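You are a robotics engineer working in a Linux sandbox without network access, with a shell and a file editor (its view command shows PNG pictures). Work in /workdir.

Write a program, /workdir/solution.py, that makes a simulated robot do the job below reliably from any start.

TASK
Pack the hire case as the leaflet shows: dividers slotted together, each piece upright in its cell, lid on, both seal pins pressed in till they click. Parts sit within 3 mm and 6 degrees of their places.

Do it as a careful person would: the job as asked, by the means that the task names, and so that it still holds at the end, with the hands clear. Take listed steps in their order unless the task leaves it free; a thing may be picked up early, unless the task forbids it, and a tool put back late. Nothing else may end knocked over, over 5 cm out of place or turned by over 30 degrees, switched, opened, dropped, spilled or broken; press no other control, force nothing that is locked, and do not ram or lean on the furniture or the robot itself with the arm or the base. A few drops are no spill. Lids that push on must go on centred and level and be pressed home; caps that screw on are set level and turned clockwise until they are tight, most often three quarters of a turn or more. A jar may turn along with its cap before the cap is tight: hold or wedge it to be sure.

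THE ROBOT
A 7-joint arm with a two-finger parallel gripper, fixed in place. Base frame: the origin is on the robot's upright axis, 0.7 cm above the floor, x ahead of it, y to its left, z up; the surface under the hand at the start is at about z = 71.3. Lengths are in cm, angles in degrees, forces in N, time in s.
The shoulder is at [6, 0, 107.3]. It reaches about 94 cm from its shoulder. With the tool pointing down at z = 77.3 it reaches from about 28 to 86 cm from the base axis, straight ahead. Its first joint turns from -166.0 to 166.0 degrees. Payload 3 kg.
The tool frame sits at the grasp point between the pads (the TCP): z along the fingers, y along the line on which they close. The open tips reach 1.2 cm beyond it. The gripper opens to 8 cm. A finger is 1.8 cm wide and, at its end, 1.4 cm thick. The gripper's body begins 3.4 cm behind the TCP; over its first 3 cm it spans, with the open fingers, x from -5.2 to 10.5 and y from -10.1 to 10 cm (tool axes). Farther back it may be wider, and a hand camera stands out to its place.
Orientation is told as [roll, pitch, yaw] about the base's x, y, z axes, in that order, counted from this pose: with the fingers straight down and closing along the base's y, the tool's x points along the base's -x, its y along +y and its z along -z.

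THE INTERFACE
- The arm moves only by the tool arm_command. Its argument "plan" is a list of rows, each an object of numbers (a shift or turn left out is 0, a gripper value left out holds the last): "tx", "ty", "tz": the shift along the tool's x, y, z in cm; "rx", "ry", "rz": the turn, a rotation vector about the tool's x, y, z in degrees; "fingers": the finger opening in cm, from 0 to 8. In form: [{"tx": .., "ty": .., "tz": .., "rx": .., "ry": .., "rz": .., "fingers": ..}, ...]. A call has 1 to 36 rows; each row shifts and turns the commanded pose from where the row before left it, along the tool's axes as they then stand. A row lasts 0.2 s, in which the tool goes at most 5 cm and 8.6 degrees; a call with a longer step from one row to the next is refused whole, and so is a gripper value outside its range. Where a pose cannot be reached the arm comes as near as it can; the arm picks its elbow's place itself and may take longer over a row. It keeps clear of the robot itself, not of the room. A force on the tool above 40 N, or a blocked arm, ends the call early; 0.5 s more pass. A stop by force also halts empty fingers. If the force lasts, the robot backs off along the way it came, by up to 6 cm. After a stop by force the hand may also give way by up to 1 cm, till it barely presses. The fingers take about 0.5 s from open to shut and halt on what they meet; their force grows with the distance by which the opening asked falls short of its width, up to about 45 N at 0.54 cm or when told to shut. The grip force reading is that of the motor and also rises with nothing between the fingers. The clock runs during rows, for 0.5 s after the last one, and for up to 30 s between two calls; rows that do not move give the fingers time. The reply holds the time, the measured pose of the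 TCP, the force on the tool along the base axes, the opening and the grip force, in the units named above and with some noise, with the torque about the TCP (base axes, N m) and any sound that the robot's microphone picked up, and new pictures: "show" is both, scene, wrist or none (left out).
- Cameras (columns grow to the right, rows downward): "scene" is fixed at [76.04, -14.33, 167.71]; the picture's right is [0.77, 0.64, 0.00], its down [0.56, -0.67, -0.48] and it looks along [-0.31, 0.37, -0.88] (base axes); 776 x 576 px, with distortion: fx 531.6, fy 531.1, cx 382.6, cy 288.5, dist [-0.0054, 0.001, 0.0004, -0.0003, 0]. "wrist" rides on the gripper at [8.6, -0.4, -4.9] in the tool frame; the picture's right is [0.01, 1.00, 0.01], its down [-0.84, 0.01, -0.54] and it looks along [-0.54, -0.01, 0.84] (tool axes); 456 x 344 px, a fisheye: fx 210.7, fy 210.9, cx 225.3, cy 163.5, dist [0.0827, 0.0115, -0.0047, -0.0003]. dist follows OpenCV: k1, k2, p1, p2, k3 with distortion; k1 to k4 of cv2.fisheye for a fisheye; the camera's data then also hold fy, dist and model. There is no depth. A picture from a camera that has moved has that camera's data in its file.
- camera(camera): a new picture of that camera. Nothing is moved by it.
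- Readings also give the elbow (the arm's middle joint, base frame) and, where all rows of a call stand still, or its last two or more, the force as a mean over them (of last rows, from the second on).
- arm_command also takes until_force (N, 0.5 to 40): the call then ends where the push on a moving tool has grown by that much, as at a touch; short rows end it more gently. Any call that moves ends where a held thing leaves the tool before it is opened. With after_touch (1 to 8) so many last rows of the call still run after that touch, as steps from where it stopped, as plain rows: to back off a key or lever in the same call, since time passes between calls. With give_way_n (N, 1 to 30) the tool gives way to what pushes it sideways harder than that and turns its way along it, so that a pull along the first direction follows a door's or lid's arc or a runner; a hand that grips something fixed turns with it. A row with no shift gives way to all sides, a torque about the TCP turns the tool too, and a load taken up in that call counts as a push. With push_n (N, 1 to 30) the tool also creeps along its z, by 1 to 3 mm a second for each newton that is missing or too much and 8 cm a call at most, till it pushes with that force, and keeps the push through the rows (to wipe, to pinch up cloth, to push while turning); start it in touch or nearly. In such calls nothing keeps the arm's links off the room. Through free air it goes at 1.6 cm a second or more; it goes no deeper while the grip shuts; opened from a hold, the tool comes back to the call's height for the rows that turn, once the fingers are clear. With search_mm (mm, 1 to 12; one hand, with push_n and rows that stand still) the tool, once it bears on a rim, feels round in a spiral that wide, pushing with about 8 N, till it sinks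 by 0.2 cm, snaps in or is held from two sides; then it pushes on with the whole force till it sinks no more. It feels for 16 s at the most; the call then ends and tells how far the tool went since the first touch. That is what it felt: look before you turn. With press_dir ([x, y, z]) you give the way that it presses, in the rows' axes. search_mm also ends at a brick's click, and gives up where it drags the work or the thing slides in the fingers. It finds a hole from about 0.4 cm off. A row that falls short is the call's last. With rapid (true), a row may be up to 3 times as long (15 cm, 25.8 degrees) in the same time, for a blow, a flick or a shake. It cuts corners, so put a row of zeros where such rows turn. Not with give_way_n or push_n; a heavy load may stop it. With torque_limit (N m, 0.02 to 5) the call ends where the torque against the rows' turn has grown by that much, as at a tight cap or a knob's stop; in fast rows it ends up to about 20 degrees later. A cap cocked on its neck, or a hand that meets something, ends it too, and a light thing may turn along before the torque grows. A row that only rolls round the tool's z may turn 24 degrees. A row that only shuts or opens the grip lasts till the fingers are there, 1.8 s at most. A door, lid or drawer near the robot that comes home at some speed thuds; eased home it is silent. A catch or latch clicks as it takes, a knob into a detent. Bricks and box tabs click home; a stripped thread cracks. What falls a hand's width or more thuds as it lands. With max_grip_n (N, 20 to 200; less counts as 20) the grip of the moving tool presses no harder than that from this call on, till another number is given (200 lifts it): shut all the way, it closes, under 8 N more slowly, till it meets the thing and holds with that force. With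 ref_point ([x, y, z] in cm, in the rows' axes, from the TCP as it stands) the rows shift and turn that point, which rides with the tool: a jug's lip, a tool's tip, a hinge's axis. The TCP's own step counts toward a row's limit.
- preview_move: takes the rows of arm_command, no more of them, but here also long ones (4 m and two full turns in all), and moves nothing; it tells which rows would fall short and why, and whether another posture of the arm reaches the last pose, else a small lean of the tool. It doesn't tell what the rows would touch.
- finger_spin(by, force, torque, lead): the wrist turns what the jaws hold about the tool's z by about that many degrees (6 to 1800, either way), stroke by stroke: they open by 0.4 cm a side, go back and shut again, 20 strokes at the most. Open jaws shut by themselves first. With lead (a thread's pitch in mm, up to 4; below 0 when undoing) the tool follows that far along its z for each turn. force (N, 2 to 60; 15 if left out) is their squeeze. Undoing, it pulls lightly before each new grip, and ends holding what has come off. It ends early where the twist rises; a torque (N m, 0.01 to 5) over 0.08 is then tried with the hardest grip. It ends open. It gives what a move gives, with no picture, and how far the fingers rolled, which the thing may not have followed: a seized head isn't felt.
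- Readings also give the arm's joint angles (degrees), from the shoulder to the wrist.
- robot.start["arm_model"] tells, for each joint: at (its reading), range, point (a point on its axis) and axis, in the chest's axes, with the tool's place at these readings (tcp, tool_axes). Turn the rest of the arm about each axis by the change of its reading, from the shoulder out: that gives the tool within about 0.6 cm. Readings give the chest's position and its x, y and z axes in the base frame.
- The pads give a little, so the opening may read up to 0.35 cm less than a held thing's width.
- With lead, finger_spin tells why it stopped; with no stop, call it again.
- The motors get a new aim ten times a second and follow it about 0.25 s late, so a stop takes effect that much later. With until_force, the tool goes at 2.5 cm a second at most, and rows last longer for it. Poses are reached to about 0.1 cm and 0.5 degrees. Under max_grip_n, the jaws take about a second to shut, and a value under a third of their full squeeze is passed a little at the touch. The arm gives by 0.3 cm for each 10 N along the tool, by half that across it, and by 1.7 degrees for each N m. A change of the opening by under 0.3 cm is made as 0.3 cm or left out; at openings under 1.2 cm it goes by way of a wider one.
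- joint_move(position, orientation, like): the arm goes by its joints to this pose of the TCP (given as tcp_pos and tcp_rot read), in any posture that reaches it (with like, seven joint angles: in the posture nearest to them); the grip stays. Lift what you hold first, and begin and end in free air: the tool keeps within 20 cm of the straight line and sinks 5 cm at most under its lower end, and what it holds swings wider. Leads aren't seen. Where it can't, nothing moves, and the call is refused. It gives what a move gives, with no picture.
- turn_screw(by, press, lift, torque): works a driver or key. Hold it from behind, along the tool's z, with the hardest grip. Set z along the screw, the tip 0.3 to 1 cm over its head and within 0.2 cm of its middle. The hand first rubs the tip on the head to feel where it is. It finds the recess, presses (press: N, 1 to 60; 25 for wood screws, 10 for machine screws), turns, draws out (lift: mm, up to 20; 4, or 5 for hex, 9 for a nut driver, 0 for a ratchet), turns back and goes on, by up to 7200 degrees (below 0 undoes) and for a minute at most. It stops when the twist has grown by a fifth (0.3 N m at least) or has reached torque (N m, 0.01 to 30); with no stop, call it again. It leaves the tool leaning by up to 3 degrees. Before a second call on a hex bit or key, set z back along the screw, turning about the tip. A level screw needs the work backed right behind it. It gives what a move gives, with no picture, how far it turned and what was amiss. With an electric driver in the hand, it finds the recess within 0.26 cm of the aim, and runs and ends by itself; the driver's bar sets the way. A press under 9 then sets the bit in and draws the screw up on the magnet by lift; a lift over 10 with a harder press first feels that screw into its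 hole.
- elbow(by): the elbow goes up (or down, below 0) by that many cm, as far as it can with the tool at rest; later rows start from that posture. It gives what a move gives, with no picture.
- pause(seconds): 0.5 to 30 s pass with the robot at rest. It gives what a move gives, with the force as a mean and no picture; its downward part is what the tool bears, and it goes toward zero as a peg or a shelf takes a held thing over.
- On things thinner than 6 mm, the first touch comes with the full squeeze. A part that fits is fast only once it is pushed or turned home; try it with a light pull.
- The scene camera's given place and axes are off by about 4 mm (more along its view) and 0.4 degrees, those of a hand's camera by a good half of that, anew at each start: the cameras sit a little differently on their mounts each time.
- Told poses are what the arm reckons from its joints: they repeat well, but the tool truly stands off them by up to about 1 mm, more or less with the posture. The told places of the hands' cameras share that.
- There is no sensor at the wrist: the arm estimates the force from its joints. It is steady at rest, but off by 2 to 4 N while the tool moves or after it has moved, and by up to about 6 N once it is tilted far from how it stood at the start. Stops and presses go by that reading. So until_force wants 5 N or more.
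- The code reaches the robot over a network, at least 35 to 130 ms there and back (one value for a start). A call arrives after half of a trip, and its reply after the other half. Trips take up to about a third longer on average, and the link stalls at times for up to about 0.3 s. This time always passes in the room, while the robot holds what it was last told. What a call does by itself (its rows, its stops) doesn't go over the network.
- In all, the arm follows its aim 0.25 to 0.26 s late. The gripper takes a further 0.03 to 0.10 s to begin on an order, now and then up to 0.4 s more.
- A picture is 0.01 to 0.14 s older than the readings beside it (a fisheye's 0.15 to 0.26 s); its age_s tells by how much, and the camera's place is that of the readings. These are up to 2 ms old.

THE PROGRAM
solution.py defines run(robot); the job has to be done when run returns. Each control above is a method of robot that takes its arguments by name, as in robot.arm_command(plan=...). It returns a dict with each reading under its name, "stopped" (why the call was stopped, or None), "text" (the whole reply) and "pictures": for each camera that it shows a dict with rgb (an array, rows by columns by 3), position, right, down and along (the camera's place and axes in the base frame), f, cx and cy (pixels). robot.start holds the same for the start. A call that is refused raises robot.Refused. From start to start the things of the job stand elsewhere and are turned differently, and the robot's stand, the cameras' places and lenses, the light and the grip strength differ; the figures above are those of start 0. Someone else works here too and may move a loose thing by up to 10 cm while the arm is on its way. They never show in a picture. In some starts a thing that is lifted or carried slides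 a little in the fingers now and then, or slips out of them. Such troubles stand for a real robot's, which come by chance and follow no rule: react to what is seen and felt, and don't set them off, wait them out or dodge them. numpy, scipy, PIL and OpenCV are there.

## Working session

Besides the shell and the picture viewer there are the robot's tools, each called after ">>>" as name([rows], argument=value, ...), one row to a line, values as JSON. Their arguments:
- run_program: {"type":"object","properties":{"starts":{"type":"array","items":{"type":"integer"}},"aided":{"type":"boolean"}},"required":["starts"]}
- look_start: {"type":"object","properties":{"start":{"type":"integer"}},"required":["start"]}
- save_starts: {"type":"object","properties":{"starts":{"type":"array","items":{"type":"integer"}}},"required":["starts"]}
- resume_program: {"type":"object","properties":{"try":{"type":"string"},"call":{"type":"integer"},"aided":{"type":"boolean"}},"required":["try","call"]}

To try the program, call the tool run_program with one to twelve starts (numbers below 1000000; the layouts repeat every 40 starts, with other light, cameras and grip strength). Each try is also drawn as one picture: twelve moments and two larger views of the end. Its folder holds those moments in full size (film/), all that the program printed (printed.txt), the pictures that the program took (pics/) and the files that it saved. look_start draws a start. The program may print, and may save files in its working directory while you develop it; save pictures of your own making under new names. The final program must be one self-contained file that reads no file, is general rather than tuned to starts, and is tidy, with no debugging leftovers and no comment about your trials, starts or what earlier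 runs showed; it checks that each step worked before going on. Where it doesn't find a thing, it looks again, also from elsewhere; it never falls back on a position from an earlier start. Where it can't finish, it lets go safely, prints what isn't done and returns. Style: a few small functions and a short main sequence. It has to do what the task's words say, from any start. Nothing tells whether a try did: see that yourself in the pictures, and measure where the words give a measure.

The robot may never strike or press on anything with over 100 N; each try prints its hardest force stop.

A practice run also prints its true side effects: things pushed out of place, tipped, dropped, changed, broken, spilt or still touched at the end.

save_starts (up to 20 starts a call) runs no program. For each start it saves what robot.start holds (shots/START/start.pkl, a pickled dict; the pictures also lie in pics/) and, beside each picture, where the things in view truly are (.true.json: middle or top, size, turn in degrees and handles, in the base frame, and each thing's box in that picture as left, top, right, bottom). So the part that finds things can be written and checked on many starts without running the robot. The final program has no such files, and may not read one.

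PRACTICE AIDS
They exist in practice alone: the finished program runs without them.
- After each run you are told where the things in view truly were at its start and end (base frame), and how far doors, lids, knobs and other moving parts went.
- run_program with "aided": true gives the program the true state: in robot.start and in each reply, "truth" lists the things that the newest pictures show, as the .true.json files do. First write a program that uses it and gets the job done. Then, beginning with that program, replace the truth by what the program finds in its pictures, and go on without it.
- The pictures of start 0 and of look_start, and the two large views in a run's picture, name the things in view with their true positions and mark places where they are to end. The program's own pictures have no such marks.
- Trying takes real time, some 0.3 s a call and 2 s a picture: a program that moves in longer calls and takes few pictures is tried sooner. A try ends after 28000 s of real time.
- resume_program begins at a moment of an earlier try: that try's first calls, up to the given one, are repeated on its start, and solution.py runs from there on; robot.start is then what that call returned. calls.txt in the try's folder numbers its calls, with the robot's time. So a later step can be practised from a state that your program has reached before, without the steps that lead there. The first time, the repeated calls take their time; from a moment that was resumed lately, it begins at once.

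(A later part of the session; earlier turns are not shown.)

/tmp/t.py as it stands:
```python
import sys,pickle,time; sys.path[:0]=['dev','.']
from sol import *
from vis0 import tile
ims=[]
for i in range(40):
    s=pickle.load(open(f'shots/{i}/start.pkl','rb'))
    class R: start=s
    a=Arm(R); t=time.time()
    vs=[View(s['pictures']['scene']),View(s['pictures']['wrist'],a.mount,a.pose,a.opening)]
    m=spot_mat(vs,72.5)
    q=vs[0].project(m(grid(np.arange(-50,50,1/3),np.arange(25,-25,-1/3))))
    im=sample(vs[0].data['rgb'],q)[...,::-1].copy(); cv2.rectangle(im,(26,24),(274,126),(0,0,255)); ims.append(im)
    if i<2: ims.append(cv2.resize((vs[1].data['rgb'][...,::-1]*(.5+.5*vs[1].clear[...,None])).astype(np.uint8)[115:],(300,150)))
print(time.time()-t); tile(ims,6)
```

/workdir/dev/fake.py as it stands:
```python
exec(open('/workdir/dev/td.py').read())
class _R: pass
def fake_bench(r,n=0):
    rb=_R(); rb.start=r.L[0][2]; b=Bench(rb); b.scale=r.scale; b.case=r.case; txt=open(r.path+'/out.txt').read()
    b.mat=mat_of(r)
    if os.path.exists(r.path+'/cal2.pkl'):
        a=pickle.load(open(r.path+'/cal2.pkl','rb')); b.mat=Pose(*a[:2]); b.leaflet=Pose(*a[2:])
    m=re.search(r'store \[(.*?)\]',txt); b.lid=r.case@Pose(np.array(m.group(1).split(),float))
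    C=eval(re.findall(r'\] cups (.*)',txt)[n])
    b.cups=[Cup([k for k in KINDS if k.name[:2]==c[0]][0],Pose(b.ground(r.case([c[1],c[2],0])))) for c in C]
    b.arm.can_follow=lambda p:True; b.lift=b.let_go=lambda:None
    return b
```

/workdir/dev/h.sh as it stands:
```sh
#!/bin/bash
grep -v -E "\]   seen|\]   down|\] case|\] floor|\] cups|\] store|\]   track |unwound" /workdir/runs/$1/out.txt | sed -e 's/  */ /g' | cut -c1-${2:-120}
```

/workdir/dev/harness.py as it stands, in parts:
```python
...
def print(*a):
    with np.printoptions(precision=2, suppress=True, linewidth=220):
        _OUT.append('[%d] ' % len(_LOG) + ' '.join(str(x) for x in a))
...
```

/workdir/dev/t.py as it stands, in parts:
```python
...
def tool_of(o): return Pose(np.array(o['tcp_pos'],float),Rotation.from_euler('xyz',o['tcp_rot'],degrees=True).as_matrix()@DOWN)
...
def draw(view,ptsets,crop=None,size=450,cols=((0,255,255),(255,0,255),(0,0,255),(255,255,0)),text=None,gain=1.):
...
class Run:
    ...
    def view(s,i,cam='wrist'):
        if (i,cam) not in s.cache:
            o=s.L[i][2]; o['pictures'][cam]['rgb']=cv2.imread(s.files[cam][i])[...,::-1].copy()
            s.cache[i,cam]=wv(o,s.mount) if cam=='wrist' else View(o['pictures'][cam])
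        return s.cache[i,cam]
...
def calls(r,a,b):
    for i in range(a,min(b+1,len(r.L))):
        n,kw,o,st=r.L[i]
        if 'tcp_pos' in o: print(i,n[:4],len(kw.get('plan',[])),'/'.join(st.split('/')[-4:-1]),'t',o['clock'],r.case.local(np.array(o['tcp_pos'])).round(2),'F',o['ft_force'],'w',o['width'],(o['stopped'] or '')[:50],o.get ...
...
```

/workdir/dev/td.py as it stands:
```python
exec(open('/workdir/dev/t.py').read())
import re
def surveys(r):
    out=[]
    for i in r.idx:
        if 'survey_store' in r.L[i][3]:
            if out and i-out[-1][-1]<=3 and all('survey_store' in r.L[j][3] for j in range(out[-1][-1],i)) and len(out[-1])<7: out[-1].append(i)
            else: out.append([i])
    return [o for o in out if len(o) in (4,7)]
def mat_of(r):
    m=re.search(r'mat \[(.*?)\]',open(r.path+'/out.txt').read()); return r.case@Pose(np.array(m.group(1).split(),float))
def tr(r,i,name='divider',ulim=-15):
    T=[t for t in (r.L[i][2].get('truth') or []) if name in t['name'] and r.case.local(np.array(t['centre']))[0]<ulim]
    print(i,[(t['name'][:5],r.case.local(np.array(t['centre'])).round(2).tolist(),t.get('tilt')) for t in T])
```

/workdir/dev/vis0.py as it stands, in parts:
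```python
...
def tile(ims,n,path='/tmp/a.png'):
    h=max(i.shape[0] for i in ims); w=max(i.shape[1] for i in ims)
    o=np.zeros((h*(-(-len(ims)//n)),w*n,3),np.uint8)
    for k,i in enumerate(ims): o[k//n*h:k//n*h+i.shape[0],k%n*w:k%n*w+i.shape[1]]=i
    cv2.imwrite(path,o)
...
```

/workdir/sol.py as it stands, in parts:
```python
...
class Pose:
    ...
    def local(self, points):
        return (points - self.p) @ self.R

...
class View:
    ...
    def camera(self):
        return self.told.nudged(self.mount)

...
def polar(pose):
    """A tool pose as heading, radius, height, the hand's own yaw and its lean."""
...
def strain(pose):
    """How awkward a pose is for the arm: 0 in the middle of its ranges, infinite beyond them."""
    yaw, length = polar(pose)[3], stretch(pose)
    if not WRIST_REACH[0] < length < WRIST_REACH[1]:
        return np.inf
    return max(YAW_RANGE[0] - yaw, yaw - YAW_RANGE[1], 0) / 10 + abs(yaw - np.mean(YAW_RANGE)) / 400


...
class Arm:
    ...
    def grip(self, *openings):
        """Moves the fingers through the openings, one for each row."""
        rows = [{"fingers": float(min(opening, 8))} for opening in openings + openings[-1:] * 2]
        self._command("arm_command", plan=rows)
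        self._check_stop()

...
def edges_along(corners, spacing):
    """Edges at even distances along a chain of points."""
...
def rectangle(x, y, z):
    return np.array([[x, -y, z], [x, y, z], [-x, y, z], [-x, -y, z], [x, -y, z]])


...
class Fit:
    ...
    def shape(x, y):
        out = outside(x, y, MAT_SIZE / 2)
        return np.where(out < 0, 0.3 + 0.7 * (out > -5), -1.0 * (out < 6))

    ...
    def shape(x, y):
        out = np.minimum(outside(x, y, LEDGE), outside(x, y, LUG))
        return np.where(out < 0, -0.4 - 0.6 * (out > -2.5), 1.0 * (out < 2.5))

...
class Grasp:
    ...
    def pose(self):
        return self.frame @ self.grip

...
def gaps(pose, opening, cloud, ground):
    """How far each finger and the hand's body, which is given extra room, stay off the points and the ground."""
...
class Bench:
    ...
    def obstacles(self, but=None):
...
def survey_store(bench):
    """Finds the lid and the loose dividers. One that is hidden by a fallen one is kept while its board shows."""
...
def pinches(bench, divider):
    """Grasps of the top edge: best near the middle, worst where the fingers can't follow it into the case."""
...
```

View /workdir/runs/030_start11/film.png

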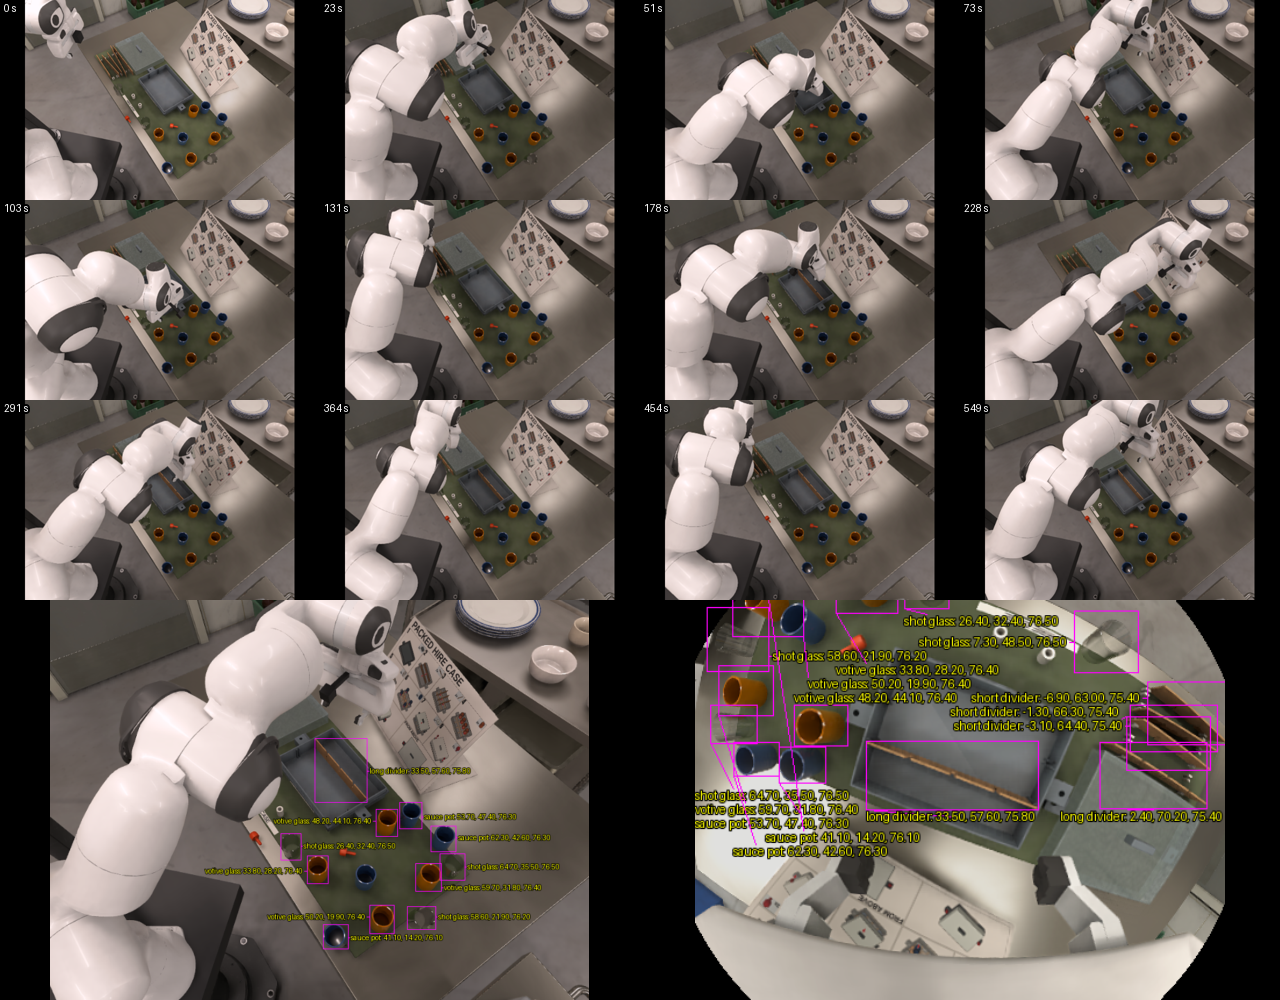

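```bash
cd /workdir && sed -n 60,100p dev/t.py; cat > /tmp/f2.py <<'E'
exec(open('/workdir/dev/fake.py').read())
r=Run('030_start11'); b=fake_bench(r); b.cups=[]
idx=[i for i in r.idx if 58<=i<65]; print([(i,r.L[i][3][-40:]) for i in idx])
it=iter(idx[-7:])
b.look_along=lambda *a,**k: r.view(next(it))
survey_store(b); print(b.scale,b.lid.yaw-b.case.yaw,[d.pose.yaw-b.case.yaw for d in b.dividers])
d=b.dividers[0]; cloud=b.obstacles()
for g in pinches(b,d):
    if g.slack==0.45 and (abs(g.grip.p[0])>12.5 or abs(g.grip.p[0])<0.1): print(g.grip.p,polar(g.pose).round(),gaps(g.pose,g.opening,cloud,b.mat.p[2]),strain(g.pose))
E
python3 /tmp/f2.py
```

```text
            fs=sorted(glob.glob(path+'/pics/*_%s.png'%cam),key=lambda f:int(f.split('/')[-1].split('_')[0]))
            idx=[i for i,l in enumerate(s.L) if cam in l[2]['pictures']]
            s.files[cam]=dict(zip(idx,fs[len(fs)-len(idx):]))
        s.idx=list(s.files['wrist']); s.cache={}
        s.truth=s.L[0][2].get('truth')
        if os.path.exists(path+'/cal.pkl'):
            p,R,s.scale,m=pickle.load(open(path+'/cal.pkl','rb')); s.case=Pose(p,R); s.mount[:]=m
    def view(s,i,cam='wrist'):
        if (i,cam) not in s.cache:
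            o=s.L[i][2]; o['pictures'][cam]['rgb']=cv2.imread(s.files[cam][i])[...,::-1].copy()
            s.cache[i,cam]=wv(o,s.mount) if cam=='wrist' else View(o['pictures'][cam])
        return s.cache[i,cam]
    @property
    def V(s): return [s.view(i) for i in s.idx]
    def things(s):
        T=[]
        for l in s.L:
            for t in l[2].get('truth') or []:
                if not any(u['name']==t['name'] and norm(np.subtract(u['centre'],t['centre']))<1 for u in T): T.append(t)
        return T
def ortho(views,frame,ur,vr,z,ppc=8):
    P=frame(grid(np.arange(*ur,1/ppc),np.arange(vr[1],vr[0],-1/ppc),z)); best=np.zeros(P.shape[:2]); out=np.zeros(P.shape,np.uint8)
    for v in views:
        q=v.project(P); w=v.shows(q)*(unit(v.camera.p-P)[...,2]); m=w>best; best[m]=w[m]; out[m]=sample(v.data['rgb'],q)[m][:,::-1]
    return out
def moves(r,th=.25):
    """prints changes of true things over the calls"""
    last={}
    for i,l in enumerate(r.L):
        o=l[2]
        if o.get('heard'): print(i,'heard',o['heard'],l[3][-40:])
        if o.get('stopped') and 'as much as' not in o['stopped']: print(i,'STOP',o['stopped'],l[3][-60:])
def calls(r,a,b):
    for i in range(a,min(b+1,len(r.L))):
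        n,kw,o,st=r.L[i]
        if 'tcp_pos' in o: print(i,n[:4],len(kw.get('plan',[])),'/'.join(st.split('/')[-4:-1]),'t',o['clock'],r.case.local(np.array(o['tcp_pos'])).round(2),'F',o['ft_force'],'w',o['width'],(o['stopped'] or '')[:50],o.get('heard') or '','P' if o['pictures'] else '')
def fk(r,angles):
    m=r.L[0][2]['arm_model']; ch=np.array(r.L[0][2]['chest position']); T=Pose(np.zeros(3)); pts=[];axs=[]
    for p,a,at,q in zip(m['point'],m['axis'],m['at'],angles):
        p=np.array(p); R=turn(np.array(a)*(q-at)); pts.append(T(p)+ch); axs.append(T.R@a); T=T@Pose(p-R@p,R)
    return np.array(pts+[T(m['tcp'])+ch]),np.array(axs)
[(58, '_along/look_at/look_from/follow/_command'), (59, '_along/look_at/look_from/follow/_command'), (60, '_along/look_at/look_from/follow/_command'), (61, '_along/look_at/look_from/follow/_command'), (62, '_along/look_at/look_from/follow/_command'), (63, '_along/look_at/look_from/follow/_command'), (64, '_along/look_at/look_from/follow/_command')]
store [-31.032   2.181  -0.223] [(23.4, -31.3, -9.3, 0.0), (17.4, -31.3, -14.6, 0.0), (17.4, -33.1, -20.9, 0.0), (17.4, -31.3, -17.3, 0.0)] 4
1.0263682660927138 179.3162483871142 [np.float64(-0.0033179398903939727), np.float64(-0.007944886920036254), np.float64(-0.892182557315536), np.float64(5.713141693673855)]
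[0.    0.    3.352] [ 93.  70.  77. 224.   0.  -0.] [ 0.221 -0.21   0.967] 4.304041409999282
[0.    0.    3.352] [93. 70. 77. 44.  0. -0.] [-0.21   0.221  0.967] 0.003559965609773599
[-0.     0.     3.352] [ 93.  70.  77. 224.   0.  -0.] [ 0.221 -0.21   0.967] 4.304041409999282
[-0.     0.     3.352] [93. 70. 77. 44.  0. -0.] [-0.21   0.221  0.967] 0.003559965609773599
[13.959  0.     3.352] [  84.   61.   77. -127.    0.   -0.] [ 0.975 -0.008  2.7  ] 3.6645652871645815
[13.959  0.     3.352] [84. 61. 77. 53.  0. -0.] [-0.008  0.975  2.7  ] 0.019156944215498014
[-13.959   0.      3.352] [100.  81.  77. 217.   0.  -0.] [0.975 0.22  2.7  ] inf
[-13.959   0.      3.352] [100.  81.  77.  37.   0.  -0.] [0.22  0.975 2.7  ] inf
[13.659  0.     3.352] [  84.   61.   77. -128.    0.   -0.] [ 0.687 -0.267  2.7  ] 3.687489161800464
[13.659  0.     3.352] [84. 61. 77. 52.  0. -0.] [-0.267  0.687  2.7  ] 0.018597825321939893
[-13.659   0.      3.352] [100.  81.  77. 217.   0.  -0.] [ 0.687 -0.052  2.7  ] inf
[-13.659   0.      3.352] [100.  81.  77.  37.   0.  -0.] [-0.052  0.687  2.7  ] inf
[13.359  0.     3.352] [  84.   61.   77. -128.    0.   -0.] [ 0.414 -0.267  2.7  ] 3.710276234140357
[13.359  0.     3.352] [84. 61. 77. 52.  0. -0.] [-0.267  0.414  2.7  ] 0.018042043069747393
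[-13.359   0.      3.352] [100.  80.  77. 217.   0.  -0.] [ 0.414 -0.052  2.7  ] inf
[-13.359   0.      3.352] [100.  80.  77.  37.   0.  -0.] [-0.052  0.414  2.7  ] inf
[13.059  0.     3.352] [  85.   61.   77. -128.    0.   -0.] [ 0.227 -0.267  2.7  ] 3.732927045124846
[13.059  0.     3.352] [85. 61. 77. 52.  0. -0.] [-0.267  0.227  2.7  ] 0.017489584265247587
[-13.059   0.      3.352] [ 99.  80.  77. 217.   0.  -0.] [ 0.227 -0.06   2.7  ] inf
[-13.059   0.      3.352] [99. 80. 77. 37.  0. -0.] [-0.06   0.227  2.7  ] inf
[12.759  0.     3.352] [  85.   62.   77. -128.    0.   -0.] [ 0.221 -0.267  2.7  ] 3.7554421454605094
[12.759  0.     3.352] [85. 62. 77. 52.  0. -0.] [-0.267  0.221  2.7  ] 0.016940435476572945
[-12.759   0.      3.352] [ 99.  80.  77. 217.   0.  -0.] [ 0.221 -0.06   2.7  ] inf
[-12.759   0.      3.352] [99. 80. 77. 37.  0. -0.] [-0.06   0.221  2.7  ] inf
```

```bash
cd /workdir && grep -v -E "\]   seen|\] case|\] floor|\] store|\] pin|\]   track |unwound" runs/030_start8/out.txt | sed -e 's/  */ /g' | cut -c1-230 | sed -n '12,80p'
```

```text
[180] cups [('vo', 31.7, 2.7, 0, 0.68), ('vo', 28.4, -19.0, 0, 0.67), ('vo', 42.5, -10.5, 0, 0.58), ('vo', 42.3, 12.4, 0, 0.5), ('sa', 25.9, -8.1, 0, 0.71), ('sa', 37.3, -0.7, 0, 0.6), ('sa', 21.6, 11.7, 0, 0.58), ('sa', 41.9, -20
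[182] votive glass [ 42.49 -10.51 -0.6 ] 0 grasp [69. 46. 0. -0.] 2.6 relook [0.01 0.01] 0.76
[188] TROUBLE stopped in row 5: the held thing left the tool; the commanded pose is now the measured one
[202] examined votive glass [ 48.03 -11. ] 0 0.31 [(0, 39, 0.16), (93, 17, 0.65)]
[204] ends [51.49 -9.79 1.17] 88 -163 0.48
[204] cups [('vo', 28.4, -19.0, 0, 0.7), ('vo', 31.7, 2.7, 0, 0.66), ('vo', 42.2, 12.4, 0, 0.49), ('vo', 51.5, -9.8, 88, 0.48), ('sa', 25.8, -8.1, 0, 0.75), ('sa', 37.2, -0.7, 0, 0.6), ('sa', 21.6, 11.7, 0, 0.57), ('sa', 41.8, -20
[211] votive glass [31.68 2.7 0. ] 0 grasp [75. 48. 0. -0.] 2.6 relook [ 0.02 -0.03] 0.85
[220] down [ 0.03 -0.14 0.03] [-0.1 0.03 -0.33] 4.36
[225] votive glass [ 28.38 -18.98 0. ] 0 grasp [54. 39. 0. -0.] 2.6 relook [-0.05 -0.04] 0.85
[229] drawn in [0.16 1.41 0.6 ]
[237] down [ 0.08 -0.04 -0.18] [-0.14 -0.04 0.1 ] 4.04
[242] votive glass [42.31 12.36 -0.6 ] 0 grasp [ 88. 156. -16. -37.] 2.6 relook [ 0.13 -0.06] 0.75
[246] TROUBLE stopped in row 6: the held thing left the tool; the commanded pose is now the measured one
[260] examined votive glass [ 48.02 -11.06] 0 0.31 [(0, 39, 0.18), (91, 15, 0.64)]
[262] ends [51.47 -9.85 1.16] 88 -163 0.47
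[262] cups [('vo', 41.9, 12.5, 0, 0.49), ('vo', 51.5, -9.8, 88, 0.47), ('sa', 25.9, -8.1, 0, 0.76), ('sa', 37.3, -0.7, 0, 0.64), ('sa', 21.6, 11.7, 0, 0.56), ('sa', 41.9, -20.8, 0, 0.55), ('sh', 18.2, -5.0, 0, 0.54), ('sh', 18.0, 
[269] votive glass [51.47 -9.85 1.16] 88 grasp [ 72. -33. -15. -24.] 2.6 relook [0.18 0.04] 0.45
[274] aside [-29.8 -14.6 0. ] [ 83. 59. 77. 89. -60. 1.]
[280] down [ 0.01 0.02 -0.18] [ 0.05 0.05 -0.17] 3.92
[290] cups [('vo', -30.0, -14.8, 0, 0.65), ('vo', 41.9, 12.5, 0, 0.49), ('sa', 25.8, -8.1, 0, 0.7), ('sa', 37.2, -0.7, 0, 0.63), ('sa', 41.8, -20.9, 0, 0.57), ('sa', 21.6, 11.7, 0, 0.56), ('sh', 18.1, -5.1, 0, 0.54), ('sh', 18.0, 
[297] votive glass [-30. -14.81 0. ] 0 grasp [59. 52. 0. -0.] 2.6 relook [ 0.07 -0.04] 0.61
[306] down [ 0.06 0.09 -0.02] [-0. -0. 0.22] 4.0
[316] cups [('vo', 41.9, 12.4, 0, 0.49), ('sa', 25.8, -8.1, 0, 0.75), ('sa', 37.2, -0.7, 0, 0.63), ('sa', 21.6, 11.6, 0, 0.57), ('sa', 41.8, -20.8, 0, 0.57), ('sh', 18.1, -5.1, 0, 0.53), ('sh', 18.0, -12.6, 0, 0.5), ('sh', 20.0, 6
[323] votive glass [41.94 12.43 -0.6 ] 0 grasp [ 88. 186. 4. -40.] 1.0 relook [ 0.11 -0. ] 0.81
[327] drawn in [-4.69 -3.74 0.6 ]
[333] down [-0.06 -0. 5.52] [-0.12 0.05 0.15] 4.16
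[333] TROUBLE the votive glass doesn't go into its cell
[337] down [-0.04 0.03 -0.05] [ 0.02 0.13 -0.34] 4.16
[348] cups [('vo', 37.2, 8.7, 0, 0.61), ('sa', 25.9, -8.1, 0, 0.73), ('sa', 37.3, -0.7, 0, 0.62), ('sa', 41.9, -20.9, 0, 0.58), ('sa', 21.6, 11.7, 0, 0.58), ('sh', 18.0, -12.6, 0, 0.52), ('sh', 18.1, -5.1, 0, 0.52), ('sh', 20.1, 6
[355] votive glass [37.22 8.72 0. ] 0 grasp [ 83. 50. 11. -10.] 2.6 relook [ 0.03 -0. ] 0.72
[359] drawn in [-1.57 -1.24 0.6 ]
[365] down [0.05 0.11 6.51] [ 0.17 -0.15 -0.14] 4.04
[365] TROUBLE the votive glass doesn't go into its cell
[369] down [0.02 0.03 0.32] [-0.1 0.03 0.3 ] 4.04
[381] down [-0. 0.04 -0.01] [ 0. -0. 0.12] 4.0
[394] examined shot glass [34.52 14.35] 10 0.4 [(9, 91, 0.38), (90, -146, 0.2)]
[394] cups [('vo', 35.6, 8.0, 0, 0.64), ('sa', 25.9, -8.2, 0, 0.71), ('sa', 37.2, -0.7, 0, 0.61), ('sa', 41.8, -20.8, 0, 0.57), ('sa', 21.6, 11.7, 0, 0.56), ('sh', 18.0, -12.6, 0, 0.53), ('sh', 18.2, -5.1, 0, 0.52), ('sh', 20.1, 6
[401] votive glass [35.61 8.01 0. ] 0 grasp [ 81. 34. 8. -12.] 2.6 relook [ 0. -0.03] 0.71
[407] TROUBLE stopped in row 5: the held thing left the tool; the commanded pose is now the measured one
[421] examined votive glass [42.25 10.59] 90 0.49 [(0, 39, 0.1), (90, 10, 0.56)]
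[424] ends [39.84 10.32 1.27] 89 11 0.56
[424] cups [('vo', 39.8, 10.3, 89, 0.56), ('sa', 25.8, -8.1, 0, 0.68), ('sa', 37.2, -0.7, 0, 0.63), ('sa', 41.8, -20.8, 0, 0.58), ('sa', 21.6, 11.7, 0, 0.55), ('sh', 18.0, -12.6, 0, 0.51), ('sh', 18.1, -5.0, 0, 0.51), ('sh', 20.0,
[431] sauce pot [37.21 -0.69 0. ] 0 grasp [74. 38. 0. -0.] 2.6 relook [ 0.01 -0.07] 0.76
[435] drawn in [-1.56 -1.25 0.6 ]
[439] aside [-14.41 -14.58 0. ] [68. 53. 79. 43. 0. -0.]
[444] down [-0.02 -0.06 0.01] [ 0.09 -0.05 0.01] 4.08
[457] examined votive glass [42.25 10.59] 90 0.5 [(0, 39, 0.12), (89, 10, 0.59)]
[460] ends [39.85 10.35 1.2 ] 89 10 0.56
[460] cups [('vo', 39.9, 10.3, 89, 0.56), ('sa', -14.3, -14.6, 0, 0.74), ('sa', 25.8, -8.1, 0, 0.71), ('sa', 21.6, 11.7, 0, 0.57), ('sa', 41.8, -20.8, 0, 0.57), ('sh', 18.1, -5.0, 0, 0.52), ('sh', 18.0, -12.6, 0, 0.51), ('sh', 20.
[467] shot glass [34.5 13.9 -0.37] 10 grasp [ 87. 168. -12. -30.] 2.6 relook [0.06 0.08] 0.33
[467] TROUBLE the shot glass has moved
[467] Stopped because the shot glass has moved. Not done: pieces, lid, seal pins.
cpu 117 calls 471 pics 231
```

```bash
cd /workdir && grep -v -E "\]   seen|\] case|\] floor|\] store|\] pin|\]   track |unwound" runs/030_start22/out.txt | sed -e 's/  */ /g' | cut -c1-200 | sed -n '12,50p'
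```

```text
[160] divider 17.4 grasp [0. 0. 3.18] 1.6 relook [ 0.01 -0.02 0. ] 1.0
[175] down [ 0.08 -0.03 -0.01] [ 0.1 -0.1 -0.17] 0.28
[189] examined shot glass [ 16.89 -22.82] 9 0.38 [(10, -88, 0.47), (89, 91, 0.22)]
[189] cups [('vo', 34.5, 14.3, 11, 0.66), ('vo', 34.2, -10.8, 0, 0.66), ('vo', 8.7, -14.7, 0, 0.66), ('vo', 33.1, -19.5, 0, 0.6), ('sa', 28.1, -0.5, 0, 0.66), ('sa', 29.6, 5.2, 0, 0.61), ('sa', 42.2, 
[191] votive glass [ 33.07 -19.45 0. ] 0 grasp [61. 46. 0. -0.] 2.6 relook [-0.13 -0.11] 0.6
[195] drawn in [-0.06 1.41 0.6 ]
[203] down [ 0.06 0.01 -0.01] [ 0.14 -0.14 -0.04] 4.3
[208] votive glass [ 34.17 -10.92 0. ] 0 grasp [68. 42. 0. -0.] 2.6 relook [-0.04 -0.09] 0.72
[217] down [ 0.09 -0.03 -0.02] [-0.21 0.07 -0.12] 4.3
[222] votive glass [ 8.77 -14.73 0. ] 0 grasp [52. 38. 0. -0.] 2.6 relook [-0.04 -0.06] 0.64
[231] down [ 0.01 -0.01 -0.02] [ 0.24 0.21 -0.14] 4.12
[236] sauce pot [29.62 5.15 0. ] 0 grasp [79. 47. 0. -0.] 2.6 relook [-0.03 -0.02] 0.72
[241] aside [-30.39 -15.08 0. ] [66. 53. 78. 66. 0. -0.]
[246] down [-0. 0.01 -0.01] [ 0.17 -0.1 -0.01] 4.45
[256] cups [('vo', 34.8, 14.2, 11, 0.64), ('sa', -30.3, -15.1, 0, 0.73), ('sa', 28.1, -0.6, 0, 0.72), ('sa', 42.2, -5.8, 0, 0.62), ('sa', 22.5, 14.4, 0, 0.58), ('sh', 24.5, -14.4, 0, 0.57), ('sh', 38.
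[266] shot glass [38.44 8.14 0. ] 0 grasp [ 86. 21. 10. -26.] 2.6 relook [ 0.02 -0. ] 0.59
[270] drawn in [-2.09 -0.8 0.6 ]
[274] aside [ 8.88 -15.08 0. ] [ 22. 52. 78. 20. 10. -26.]
[279] down [ 0.04 -0.07 -0.02] [-0.05 0.09 0.19] 4.15
[292] examined shot glass [ 16.93 -22.86] 9 0.39 [(9, -89, 0.44), (91, 100, 0.14)]
[292] cups [('vo', 34.8, 14.3, 11, 0.62), ('sa', 28.2, -0.5, 0, 0.73), ('sa', -30.3, -15.1, 0, 0.73), ('sa', 42.2, -5.8, 0, 0.61), ('sa', 22.5, 14.3, 0, 0.58), ('sh', 24.5, -14.4, 0, 0.54), ('sh', 8.9
[302] sauce pot [22.53 14.34 -0.6 ] 0 grasp [ 84. 10. 3. -15.] 2.6 relook [ 0.01 -0.02] 0.72
[306] drawn in [-1.22 -4.3 0.6 ]
[310] aside [-18.61 -15.08 0. ] [ 53. 49. 78. 49. 11. -10.]
[315] down [-0.05 -0.03 -0.03] [-0.08 -0.05 -0.14] 4.42
[328] examined shot glass [ 16.95 -22.84] 9 0.36 [(10, -87, 0.45), (90, 99, 0.23)]
[328] cups [('vo', 34.8, 14.3, 10, 0.63), ('sa', -30.3, -15.1, 0, 0.73), ('sa', 28.2, -0.6, 0, 0.71), ('sa', -18.5, -15.1, 0, 0.7), ('sa', 42.2, -5.8, 0, 0.64), ('sh', 24.5, -14.4, 0, 0.56), ('sh', 9.
[336] TROUBLE the hand has no room
[348] examined shot glass [ 16.92 -22.79] 9 0.39 [(10, -86, 0.45), (88, 93, 0.17)]
[348] cups [('vo', 34.4, 14.4, 10, 0.65), ('sa', 28.1, -0.5, 0, 0.73), ('sa', -30.3, -15.1, 0, 0.72), ('sa', -18.5, -15.1, 0, 0.68), ('sa', 42.2, -5.7, 0, 0.62), ('sh', 24.5, -14.3, 0, 0.56), ('sh', 8
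[356] TROUBLE the hand has no room
[365] cups [('vo', 34.7, 14.3, 10, 0.63), ('sa', 28.1, -0.5, 0, 0.72), ('sa', -18.5, -15.1, 0, 0.7), ('sa', -30.3, -15.1, 0, 0.69), ('sa', 42.2, -5.7, 0, 0.62), ('sh', 24.5, -14.3, 0, 0.54), ('sh', 8.
[373] TROUBLE the hand has no room
[382] cups [('vo', 34.5, 14.4, 10, 0.66), ('sa', 28.1, -0.5, 0, 0.71), ('sa', -18.5, -15.1, 0, 0.7), ('sa', -30.3, -15.2, 0, 0.67), ('sa', 42.2, -5.8, 0, 0.6), ('sh', 24.5, -14.4, 0, 0.56), ('sh', 8.9
[390] TROUBLE the hand has no room
[399] cups [('vo', 34.5, 14.4, 10, 0.66), ('sa', 28.1, -0.5, 0, 0.72), ('sa', -30.3, -15.2, 0, 0.71), ('sa', -18.5, -15.1, 0, 0.69), ('sa', 42.2, -5.7, 0, 0.58), ('sh', 24.6, -14.3, 0, 0.53), ('sh', 9
[407] TROUBLE the hand has no room
[409] Stopped because the hand has no room. Not done: pieces, lid, seal pins.
cpu 81 calls 413 pics 229
```

```bash
cd /workdir && grep -n "seen" runs/030_start8/out.txt | tail -5; cat > /tmp/f3.py <<'E'
exec(open('/workdir/dev/td.py').read())
r=Run('030_start8')
ii=[i for i in r.idx if 'cup_is_in' in r.L[i][3]]; print(ii)
ims=[draw(r.view(i),[],text=i) for i in ii[-4:-1]]+[draw(r.view(i),[],text=i) for i in r.idx if 259<=i<=261 ]
tile(ims,3)
E
python3 /tmp/f3.py
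```

```text
60:[309]   seen [-0.    0.19] 0.57
69:[341]   seen [-0.09  0.25] 0.52
78:[373]   seen [-0.01  0.21] 0.6
80:[384]   seen [-0.08  0.02] 0.54
87:[411]   seen [0.02 0.01] 0.47
[191, 222, 239, 249, 308, 340, 372, 383, 410]
```

View /tmp/a.png

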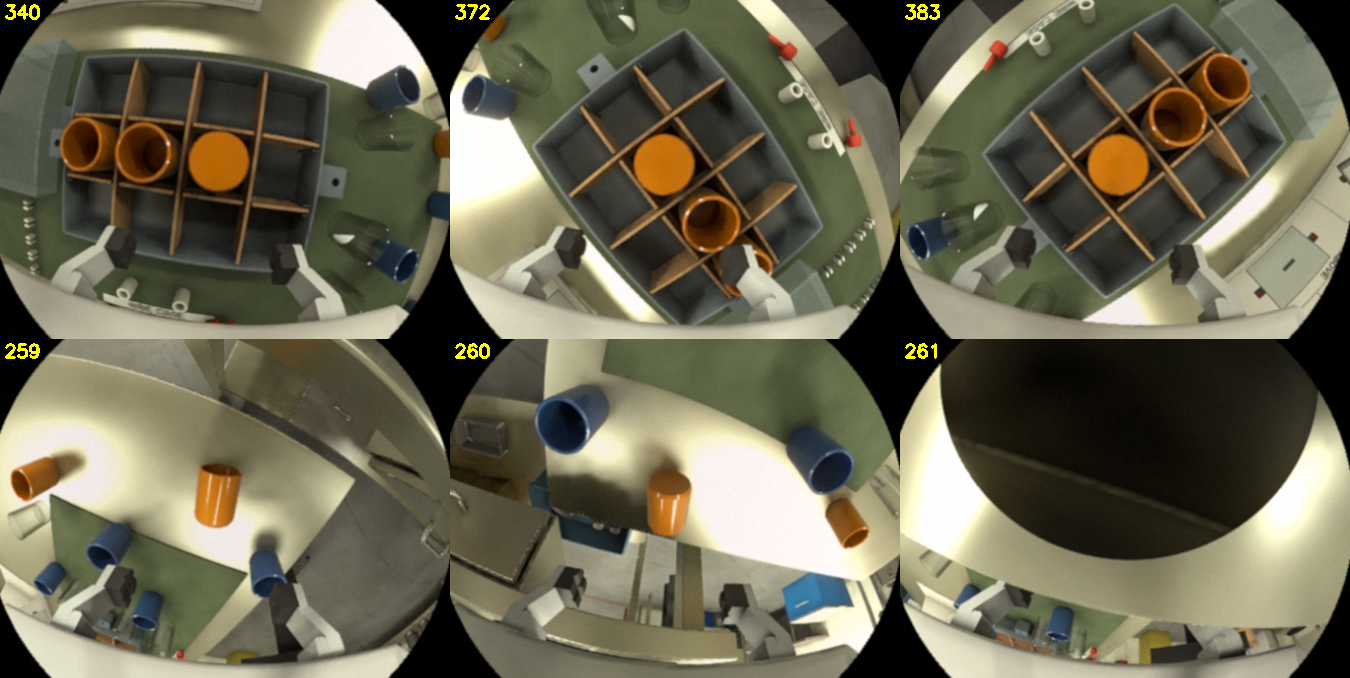

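```bash
cd /workdir && cat > /tmp/f3.py <<'E'
exec(open('/workdir/dev/td.py').read())
r=Run('030_start8')
for i in (259,260,261): print(r.case.local(r.view(i).camera.p), r.case.local(r.view(i).tool.p))
v=r.view(0,'scene')
ims=[draw(v,[r.view(261).camera.p+np.linspace(0,-20,20)[:,None]*Z, r.case(edges_along(rectangle(52,28,0),2)[:,0])],size=660)]
for k in (3,17,24):
    ims.append(cv2.resize(cv2.imread(glob.glob('/workdir/shots/%d/pics/*scene.png'%k)[0]),ims[0].shape[1::-1]))
tile(ims,2)
E
python3 /tmp/f3.py
```

```text
[56.401 -8.611 20.277] [ 48.171 -10.895  14.35 ]
[ 35.401 -14.622  16.711] [ 45.081 -12.502  13.53 ]
[62.492 -7.25  16.648] [53.507 -9.208 11.78 ]
```

View /tmp/a.png

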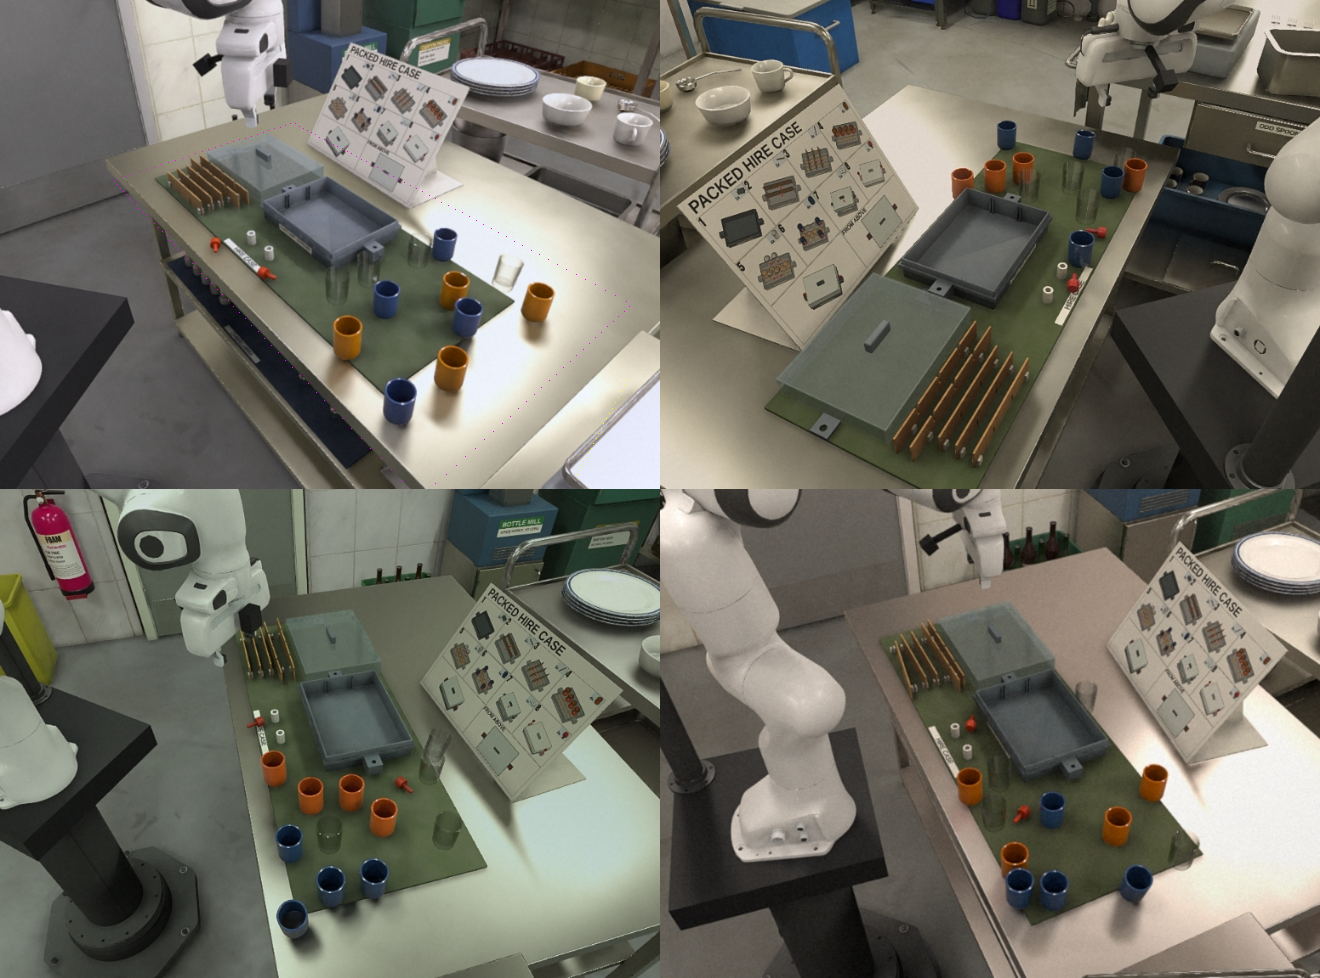

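```bash
cd /workdir; dev/h.sh 030_start23 170 | tail -42; dev/h.sh 030_start2 170 | tail -22;  dev/h.sh 030_start4 170 | tail -22
```

```text
[258] shot glass [ 26.9 -16.17 0. ] 0 grasp [58. 44. 0. -0.] 2.6 relook [-0.07 0.02] 0.57
[272] shot glass [ -0.94 -21.83 -0.19] 10 grasp [38. 48. 2. -9.] 2.6 relook [-0.04 0.03] 0.48
[276] drawn in [-2.31 3.41 0.6 ]
[289] shot glass [ 42.13 -20.48 -0.6 ] 0 grasp [66. 42. 0. -0.] 2.6 relook [0.07 0.01] 0.52
[293] drawn in [-5.81 2.51 0.6 ]
[306] shot glass [36.19 -2.98 0. ] 0 grasp [74. 58. 0. -0.] 2.6 relook [-0.06 -0.02] 0.48
[320] sauce pot [22.96 12.39 0. ] 0 grasp [80. 43. 0. -0.] 2.6 relook [-0.01 0.01] 0.85
[324] drawn in [ 0.08 -1.41 0.6 ]
[337] sauce pot [ 13.21 -18.51 0. ] 0 grasp [48. 48. 0. -0.] 2.6 relook [-0.06 -0.04] 1.0
[341] drawn in [0.67 0.75 0.6 ]
[354] sauce pot [33.75 5.52 0. ] 0 grasp [79. 38. 0. -0.] 2.6 relook [-0.02 -0.01] 0.94
[368] sauce pot [29.11 -0.43 0. ] 0 grasp [71. 52. 0. -0.] 2.6 relook [-0.05 -0.01] 0.99
[384] lid [-35.59 9.26 -0.2 ] -61 1.3 0.79
[403] lid on [ 0.03 0.02 -0.08] [ 0.64 0.02 -0.03] 0.83
[406] pin [ -8.23 -22.55 0.42] -167 93 0.94
[408] pin [ -2.78 -12.69 0.98] -173 90 0.95
[410] grasp [0.5 0.01 0.57] [ 39. 37. 74. 107. -0. -0.] 2.0 1.6 2.0 relook [0. 0.01 0.04] 0.98
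[412] TROUBLE something is in the hand's way
[417] pin [ -2.77 -12.7 0.98] -173 90 0.97
[419] pin [ -8.24 -22.54 0.38] -167 94 0.92
[421] grasp [ 0.61 -0. -0.37] [ 32. 48. 75. 17. 5. -15.] 3.8 1.6 4.3 relook [0. 0.09 0.04] 0.92
[426] aside [ 32.1 -13.92 0.98] [ -2. 63. 75. -46. -12. -11.]
[437] pin [ 32.14 -13.87 0.98] 92 90 1.0
[439] grasp [0.6 0. 1.1] [ -1. 64. 75. 44. -35. 36.] 2.0 3.0 0 relook [ 0. 0. -0.03] 1.0
[455] pressed [-0.01 0.03 -0.06] snap
[459] pin [ -8.26 -22.54 0.33] -167 93 0.93
[461] grasp [ 0.5 -0.01 0.58] [ 39. 37. 74. 106. -0. -0.] 2.0 1.6 2.0 relook [ 0. -0.03 0.07] 1.0
[463] TROUBLE something is in the hand's way
[470] pin [ -8.21 -22.53 0.31] -167 92 0.94
[472] grasp [ 0.5 -0. 0.58] [ 39. 37. 74. -74. 0. -0.] 2.0 1.6 2.0 relook [-0. -0. -0.05] 1.0
[474] TROUBLE something is in the hand's way
[479] pin [ -8.21 -22.54 0.39] -167 93 0.93
[481] grasp [ 0.61 -0.01 0.57] [ 39. 37. 74. -74. -15. -5.] 2.0 1.6 2.8 relook [-0. -0.05 -0.07] 0.97
[483] TROUBLE something is in the hand's way
[490] pin [ -8.21 -22.52 0.32] -167 93 0.94
[492] grasp [ 0.5 -0.01 0.58] [ 39. 37. 74. 106. 0. 0.] 2.0 1.6 2.0 relook [-0. -0.03 0.12] 1.0
[494] TROUBLE something is in the hand's way
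[499] pin [ -8.23 -22.54 0.37] -167 92 0.92
[501] grasp [ 0.61 -0. 0.58] [ 39. 37. 74. -73. 15. 5.] 2.0 1.6 2.8 relook [ 0. 0.02 -0.02] 1.0
[503] TROUBLE something is in the hand's way
[505] Stopped because something is in the hand's way. Not done: seal pins.
cpu 43 calls 509 pics 170
[396] lid [-33.13 4.24 -0.15] -8 0.1 0.81
[415] lid on [ 0.08 0.06 -0.11] [-0.78 0.25 -0.06] 0.89
[418] pin [ 0.86 -19.16 1.02] 112 92 0.97
[421] pin [-20.14 -22.77 0.41] 131 87 0.9
[423] grasp [ 0.5 -0. 0.59] [32. 31. 74. 30. -0. -0.] 2.0 1.6 2.0 relook [ 0. 0.02 -0.06] 0.98
[427] drawn in [4.23 0.37 0.6 ]
[431] aside [ 32.58 -14.98 0.99] [-6. 50. 74. 46. 1. -1.]
[442] pin [ 32.55 -15. 0.99] 90 90 1.0
[444] grasp [0.6 0. 1.1] [ -6. 51. 74. 46. -36. 35.] 2.0 3.0 0 relook [ 0. 0.01 -0.04] 0.97
[460] pressed [-0.06 -0.03 -0.06] snap
[464] pin [-20.15 -22.75 0.44] 131 85 0.94
[466] grasp [ 0.5 -0. 0.65] [72. 32. 73. 9. 0. 0.] 2.0 1.6 2.0 relook [-0. -0.01 0.03] 0.95
[468] TROUBLE stopped in row 7: the force on the tool passed its limit at 40 N (the readings are from after the stop); the commanded pose is now the measured one
[473] pin [-20.13 -22.78 0.4 ] 131 86 0.89
[475] grasp [ 0.5 -0. 0.64] [ 72. 32. 73. 189. 0. 0.] 2.0 1.6 2.0 relook [-0. -0.06 0. ] 1.0
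[479] drawn in [1.16 2.94 0.6 ]
[483] aside [ 32.58 -14.98 0.99] [ -8. 50. 74. 107. 4. 2.]
[494] pin [ 32.45 -14.89 0.99] -30 90 0.98
[497] grasp [0.6 0. 1.1] [ -8. 50. 74. -72. 48. 15.] 2.0 3.0 0 relook [ 0. -0. -0.01] 1.0
[513] pressed [-0.08 -0.03 -0.03] snap
[514] The case is packed and sealed.
cpu 41 calls 518 pics 152
[376] sauce pot [ 25.26 -18.54 0. ] 0 grasp [49. 38. 0. -0.] 2.6 relook [-0.06 -0.05] 0.94
[392] lid [-31.87 8.06 -0.16] -87 0.6 0.86
[411] lid on [-0.05 0.01 -0.13] [0.63 0.13 0.23] 0.87
[414] pin [ 10.79 -23.75 0.37] -164 90 0.91
[417] pin [ 4.56 18.98 0.37] 24 90 0.61
[419] grasp [0.5 0. 0.6] [ 39. 40. 73. 113. 0. -0.] 2.0 1.6 2.0 relook [ 0. -0.04 0.05] 0.75
[423] drawn in [0.05 2.83 0.6 ]
[427] aside [ 32.15 -14.86 0.97] [18. 56. 74. 29. 0. -0.]
[438] pin [ 32.33 -14.82 0.97] 91 90 0.98
[440] grasp [0.6 0. 1.1] [ 18. 57. 74. 29. -24. 44.] 2.0 3.0 0 relook [ 0. -0.01 -0.09] 0.91
[456] pressed [ 0.07 -0.04 -0.06] snap
[463] pin [ 4.56 18.94 0.37] 24 90 0.74
[465] grasp [ 0.69 -0.31 0.06] [ 47. 83. 74. 173. -3. -28.] 3.6 1.6 5.9 relook [ 0. -0.03 0.03] 0.7
[468] TROUBLE stopped in row 9: the arm was blocked (forearm on something outside); the commanded pose is now the measured one
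[479] pin [ 3.59 18.51 0.37] -11 90 0.9
[481] grasp [ 0.66 0. -0.36] [ 48. 82. 74. 167. -5. -23.] 3.7 1.6 4.7 relook [ 0. 0.01 -0. ] 0.83
[486] aside [ 32.15 -14.86 0.97] [ 17. 55. 74. -61. 21. 12.]
[498] pin [ 32.16 -14.87 0.97] 92 90 0.98
[500] grasp [0.6 0. 1.1] [ 18. 57. 74. 30. -25. 43.] 2.0 3.0 0 relook [ 0. -0.01 -0.05] 1.0
[516] pressed [-0. -0.11 -0.05] snap
[517] The case is packed and sealed.
cpu 43 calls 521 pics 167
```

```bash
cd /workdir && cat > /tmp/f3.py <<'E'
exec(open('/workdir/dev/td.py').read())
ims=[]
for name,a,b,pic in (('030_start23',459,463,460),('030_start2',465,468,465),('030_start4',464,468,464),('030_start24',227,231,228),('030_start23',229,243,229)):
    r=Run(name); print(name,r.scale); calls(r,a,b)
    pic=max(i for i in r.idx if i<=pic)
    T=tool_of(r.L[b-1][2]); w=r.L[b-1][2]['width']
    ims.append(draw(r.view(pic),[T(np.vstack([edges_along(rectangle(.9,.7,1.2)+s*(w/2+.7)*Y,.2)[:,0] for s in (1,-1)]))],text=name[4:]+' %d'%pic))
tile(ims,3)
E
python3 /tmp/f3.py | cut -c1-200; grep leaflet runs/030_start4/out.txt | tail -1
```

```text
030_start23 0.9758607413993539
460 arm_ 10 pick_pin/look_from/follow t 1097.4 [ -8.62 -23.05   9.49] F [0.9, -2.0, 2.2] w 3.61   P
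461 arm_ 14 lower/feel/follow t 1100.8 [ -8.65 -23.04   2.73] F [-0.4, -1.3, 2.7] w 3.61   
462 arm_ 7 lower/feel/follow t 1102.8 [ -8.63 -23.05   1.21] F [-2.2, -2.9, 4.7] w 3.59 stopped in row 7: the force on the tool changed by  
463 arm_ 6 let_go/go/follow t 1104.8 [ -8.65 -23.02  14.97] F [-1.0, -2.3, -1.3] w 3.61   
030_start2 0.9892697611469292
465 arm_ 21 pick_pin/look_from/follow t 1125.2 [-20.33 -22.66   9.47] F [0.8, 0.9, 0.8] w 3.59   P
466 arm_ 13 lower/feel/follow t 1128.4 [-20.36 -22.65   2.98] F [0.2, 1.0, 0.2] w 3.59   
467 arm_ 7 lower/feel/follow t 1130.6 [-20.37 -22.68   1.24] F [0.1, 1.5, 0.4] w 3.59 stopped in row 7: the force on the tool passed its  
468 arm_ 6 let_go/go/follow t 1132.3 [-20.35 -22.64  14.92] F [0.2, 1.1, -0.5] w 3.59   
030_start4 0.9726022063641989
464 arm_ 16 pick_pin/look_from/follow t 1108.8 [ 4.64 19.09  9.47] F [-0.5, 0.7, 0.1] w 5.2   P
465 arm_ 13 lower/feel/follow t 1112.0 [ 4.73 19.15  3.04] F [0.1, -0.3, 1.2] w 5.2   
466 arm_ 7 lower/feel/follow t 1114.0 [ 4.76 19.36  1.68] F [-0.9, 0.0, 0.2] w 5.2   
467 arm_ 11 take/close_on/grip t 1116.8 [ 4.73 19.47  1.77] F [-1.2, 1.1, -0.4] w 1.48 stopped in row 9: the arm was blocked (forearm on   
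468 arm_ 5 let_go/go/follow t 1118.3 [ 4.71 19.11 11.89] F [-0.1, -0.6, 0.0] w 1.46   
030_start24 1.0272619775519096
228 arm_ 19 pick_cup/look_from/follow t 589.6 [ 30.7  -19.96  12.97] F [0.0, 0.5, 0.6] w 7.4   P
229 arm_ 11 lower/feel/follow t 592.3 [ 30.74 -20.01   7.56] F [0.5, 0.0, 0.1] w 7.4   
230 arm_ 7 lower/feel/follow t 593.6 [ 30.77 -19.9    6.99] F [0.1, 0.1, 0.7] w 7.38 stopped in row 4: the force on the tool changed by  
231 arm_ 4 let_go/go/follow t 595.0 [ 30.78 -20.    14.99] F [-0.4, 0.6, -0.1] w 7.4   
030_start23 0.9758607413993539
229 arm_ 12 take/close_on/grip t 552.1 [35.74 14.2   5.06] F [-1.1, -0.9, -1.8] w 4.21   
231 arm_ 2 draw_in/feel/follow t 553.2 [35.75 14.15  5.93] F [-1.0, -3.7, -0.9] w 4.21   
232 arm_ 11 draw_in/feel/follow t 556.0 [35.92  9.02  5.96] F [-1.0, -1.7, -2.2] w 4.21   
233 arm_ 7 lift/feel/follow t 557.9 [36.    8.96  8.94] F [-2.7, -1.4, -1.2] w 4.21   
235 arm_ 36 bring_cup/go/follow t 565.9 [10.53  0.81 14.87] F [1.7, -2.4, 4.3] w 4.21   
236 arm_ 4 bring_cup/go/follow t 567.3 [ 9.25  0.03 12.92] F [0.1, -3.6, 4.1] w 4.21   
237 arm_ 10 lower/feel/follow t 569.8 [9.21 0.03 8.01] F [-1.2, -1.7, 5.8] w 4.21   
238 arm_ 7 lower/feel/follow t 571.8 [9.17 0.07 6.03] F [0.6, -3.2, 4.0] w 4.21   
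239 arm_ 9 sink/feel/follow t 573.4 [9.16 0.06 5.74] F [-0.6, -3.1, 6.5] w 4.21 stopped in row 5: the force on the tool changed by  
240 arm_ 4 bring_cup/release/grip t 575.1 [9.13 0.09 5.75] F [0.7, -3.0, 3.1] w 5.69   
241 arm_ 5 release/shift/follow t 576.7 [9.16 0.09 8.75] F [0.3, -1.8, 0.6] w 5.69   
242 arm_ 10 look_at/look_from/follow t 579.2 [12.22  3.55 11.25] F [-1.7, -3.4, 4.4] w 8.01   P
243 arm_ 11 look_at/look_from/follow t 582.0 [ 0.37  2.78 27.89] F [-0.4, -3.3, 1.4] w 8.01   P
[16] case [46.26 49.73 72.54] 0.9726022063641989 0.8918205804749341 [-0.14  0.09  0.6   0.37  0.02  0.19] mat [-2.8  -4.31  0.  ] leaflet [ 2.27 21.09 -0.6 ]
```

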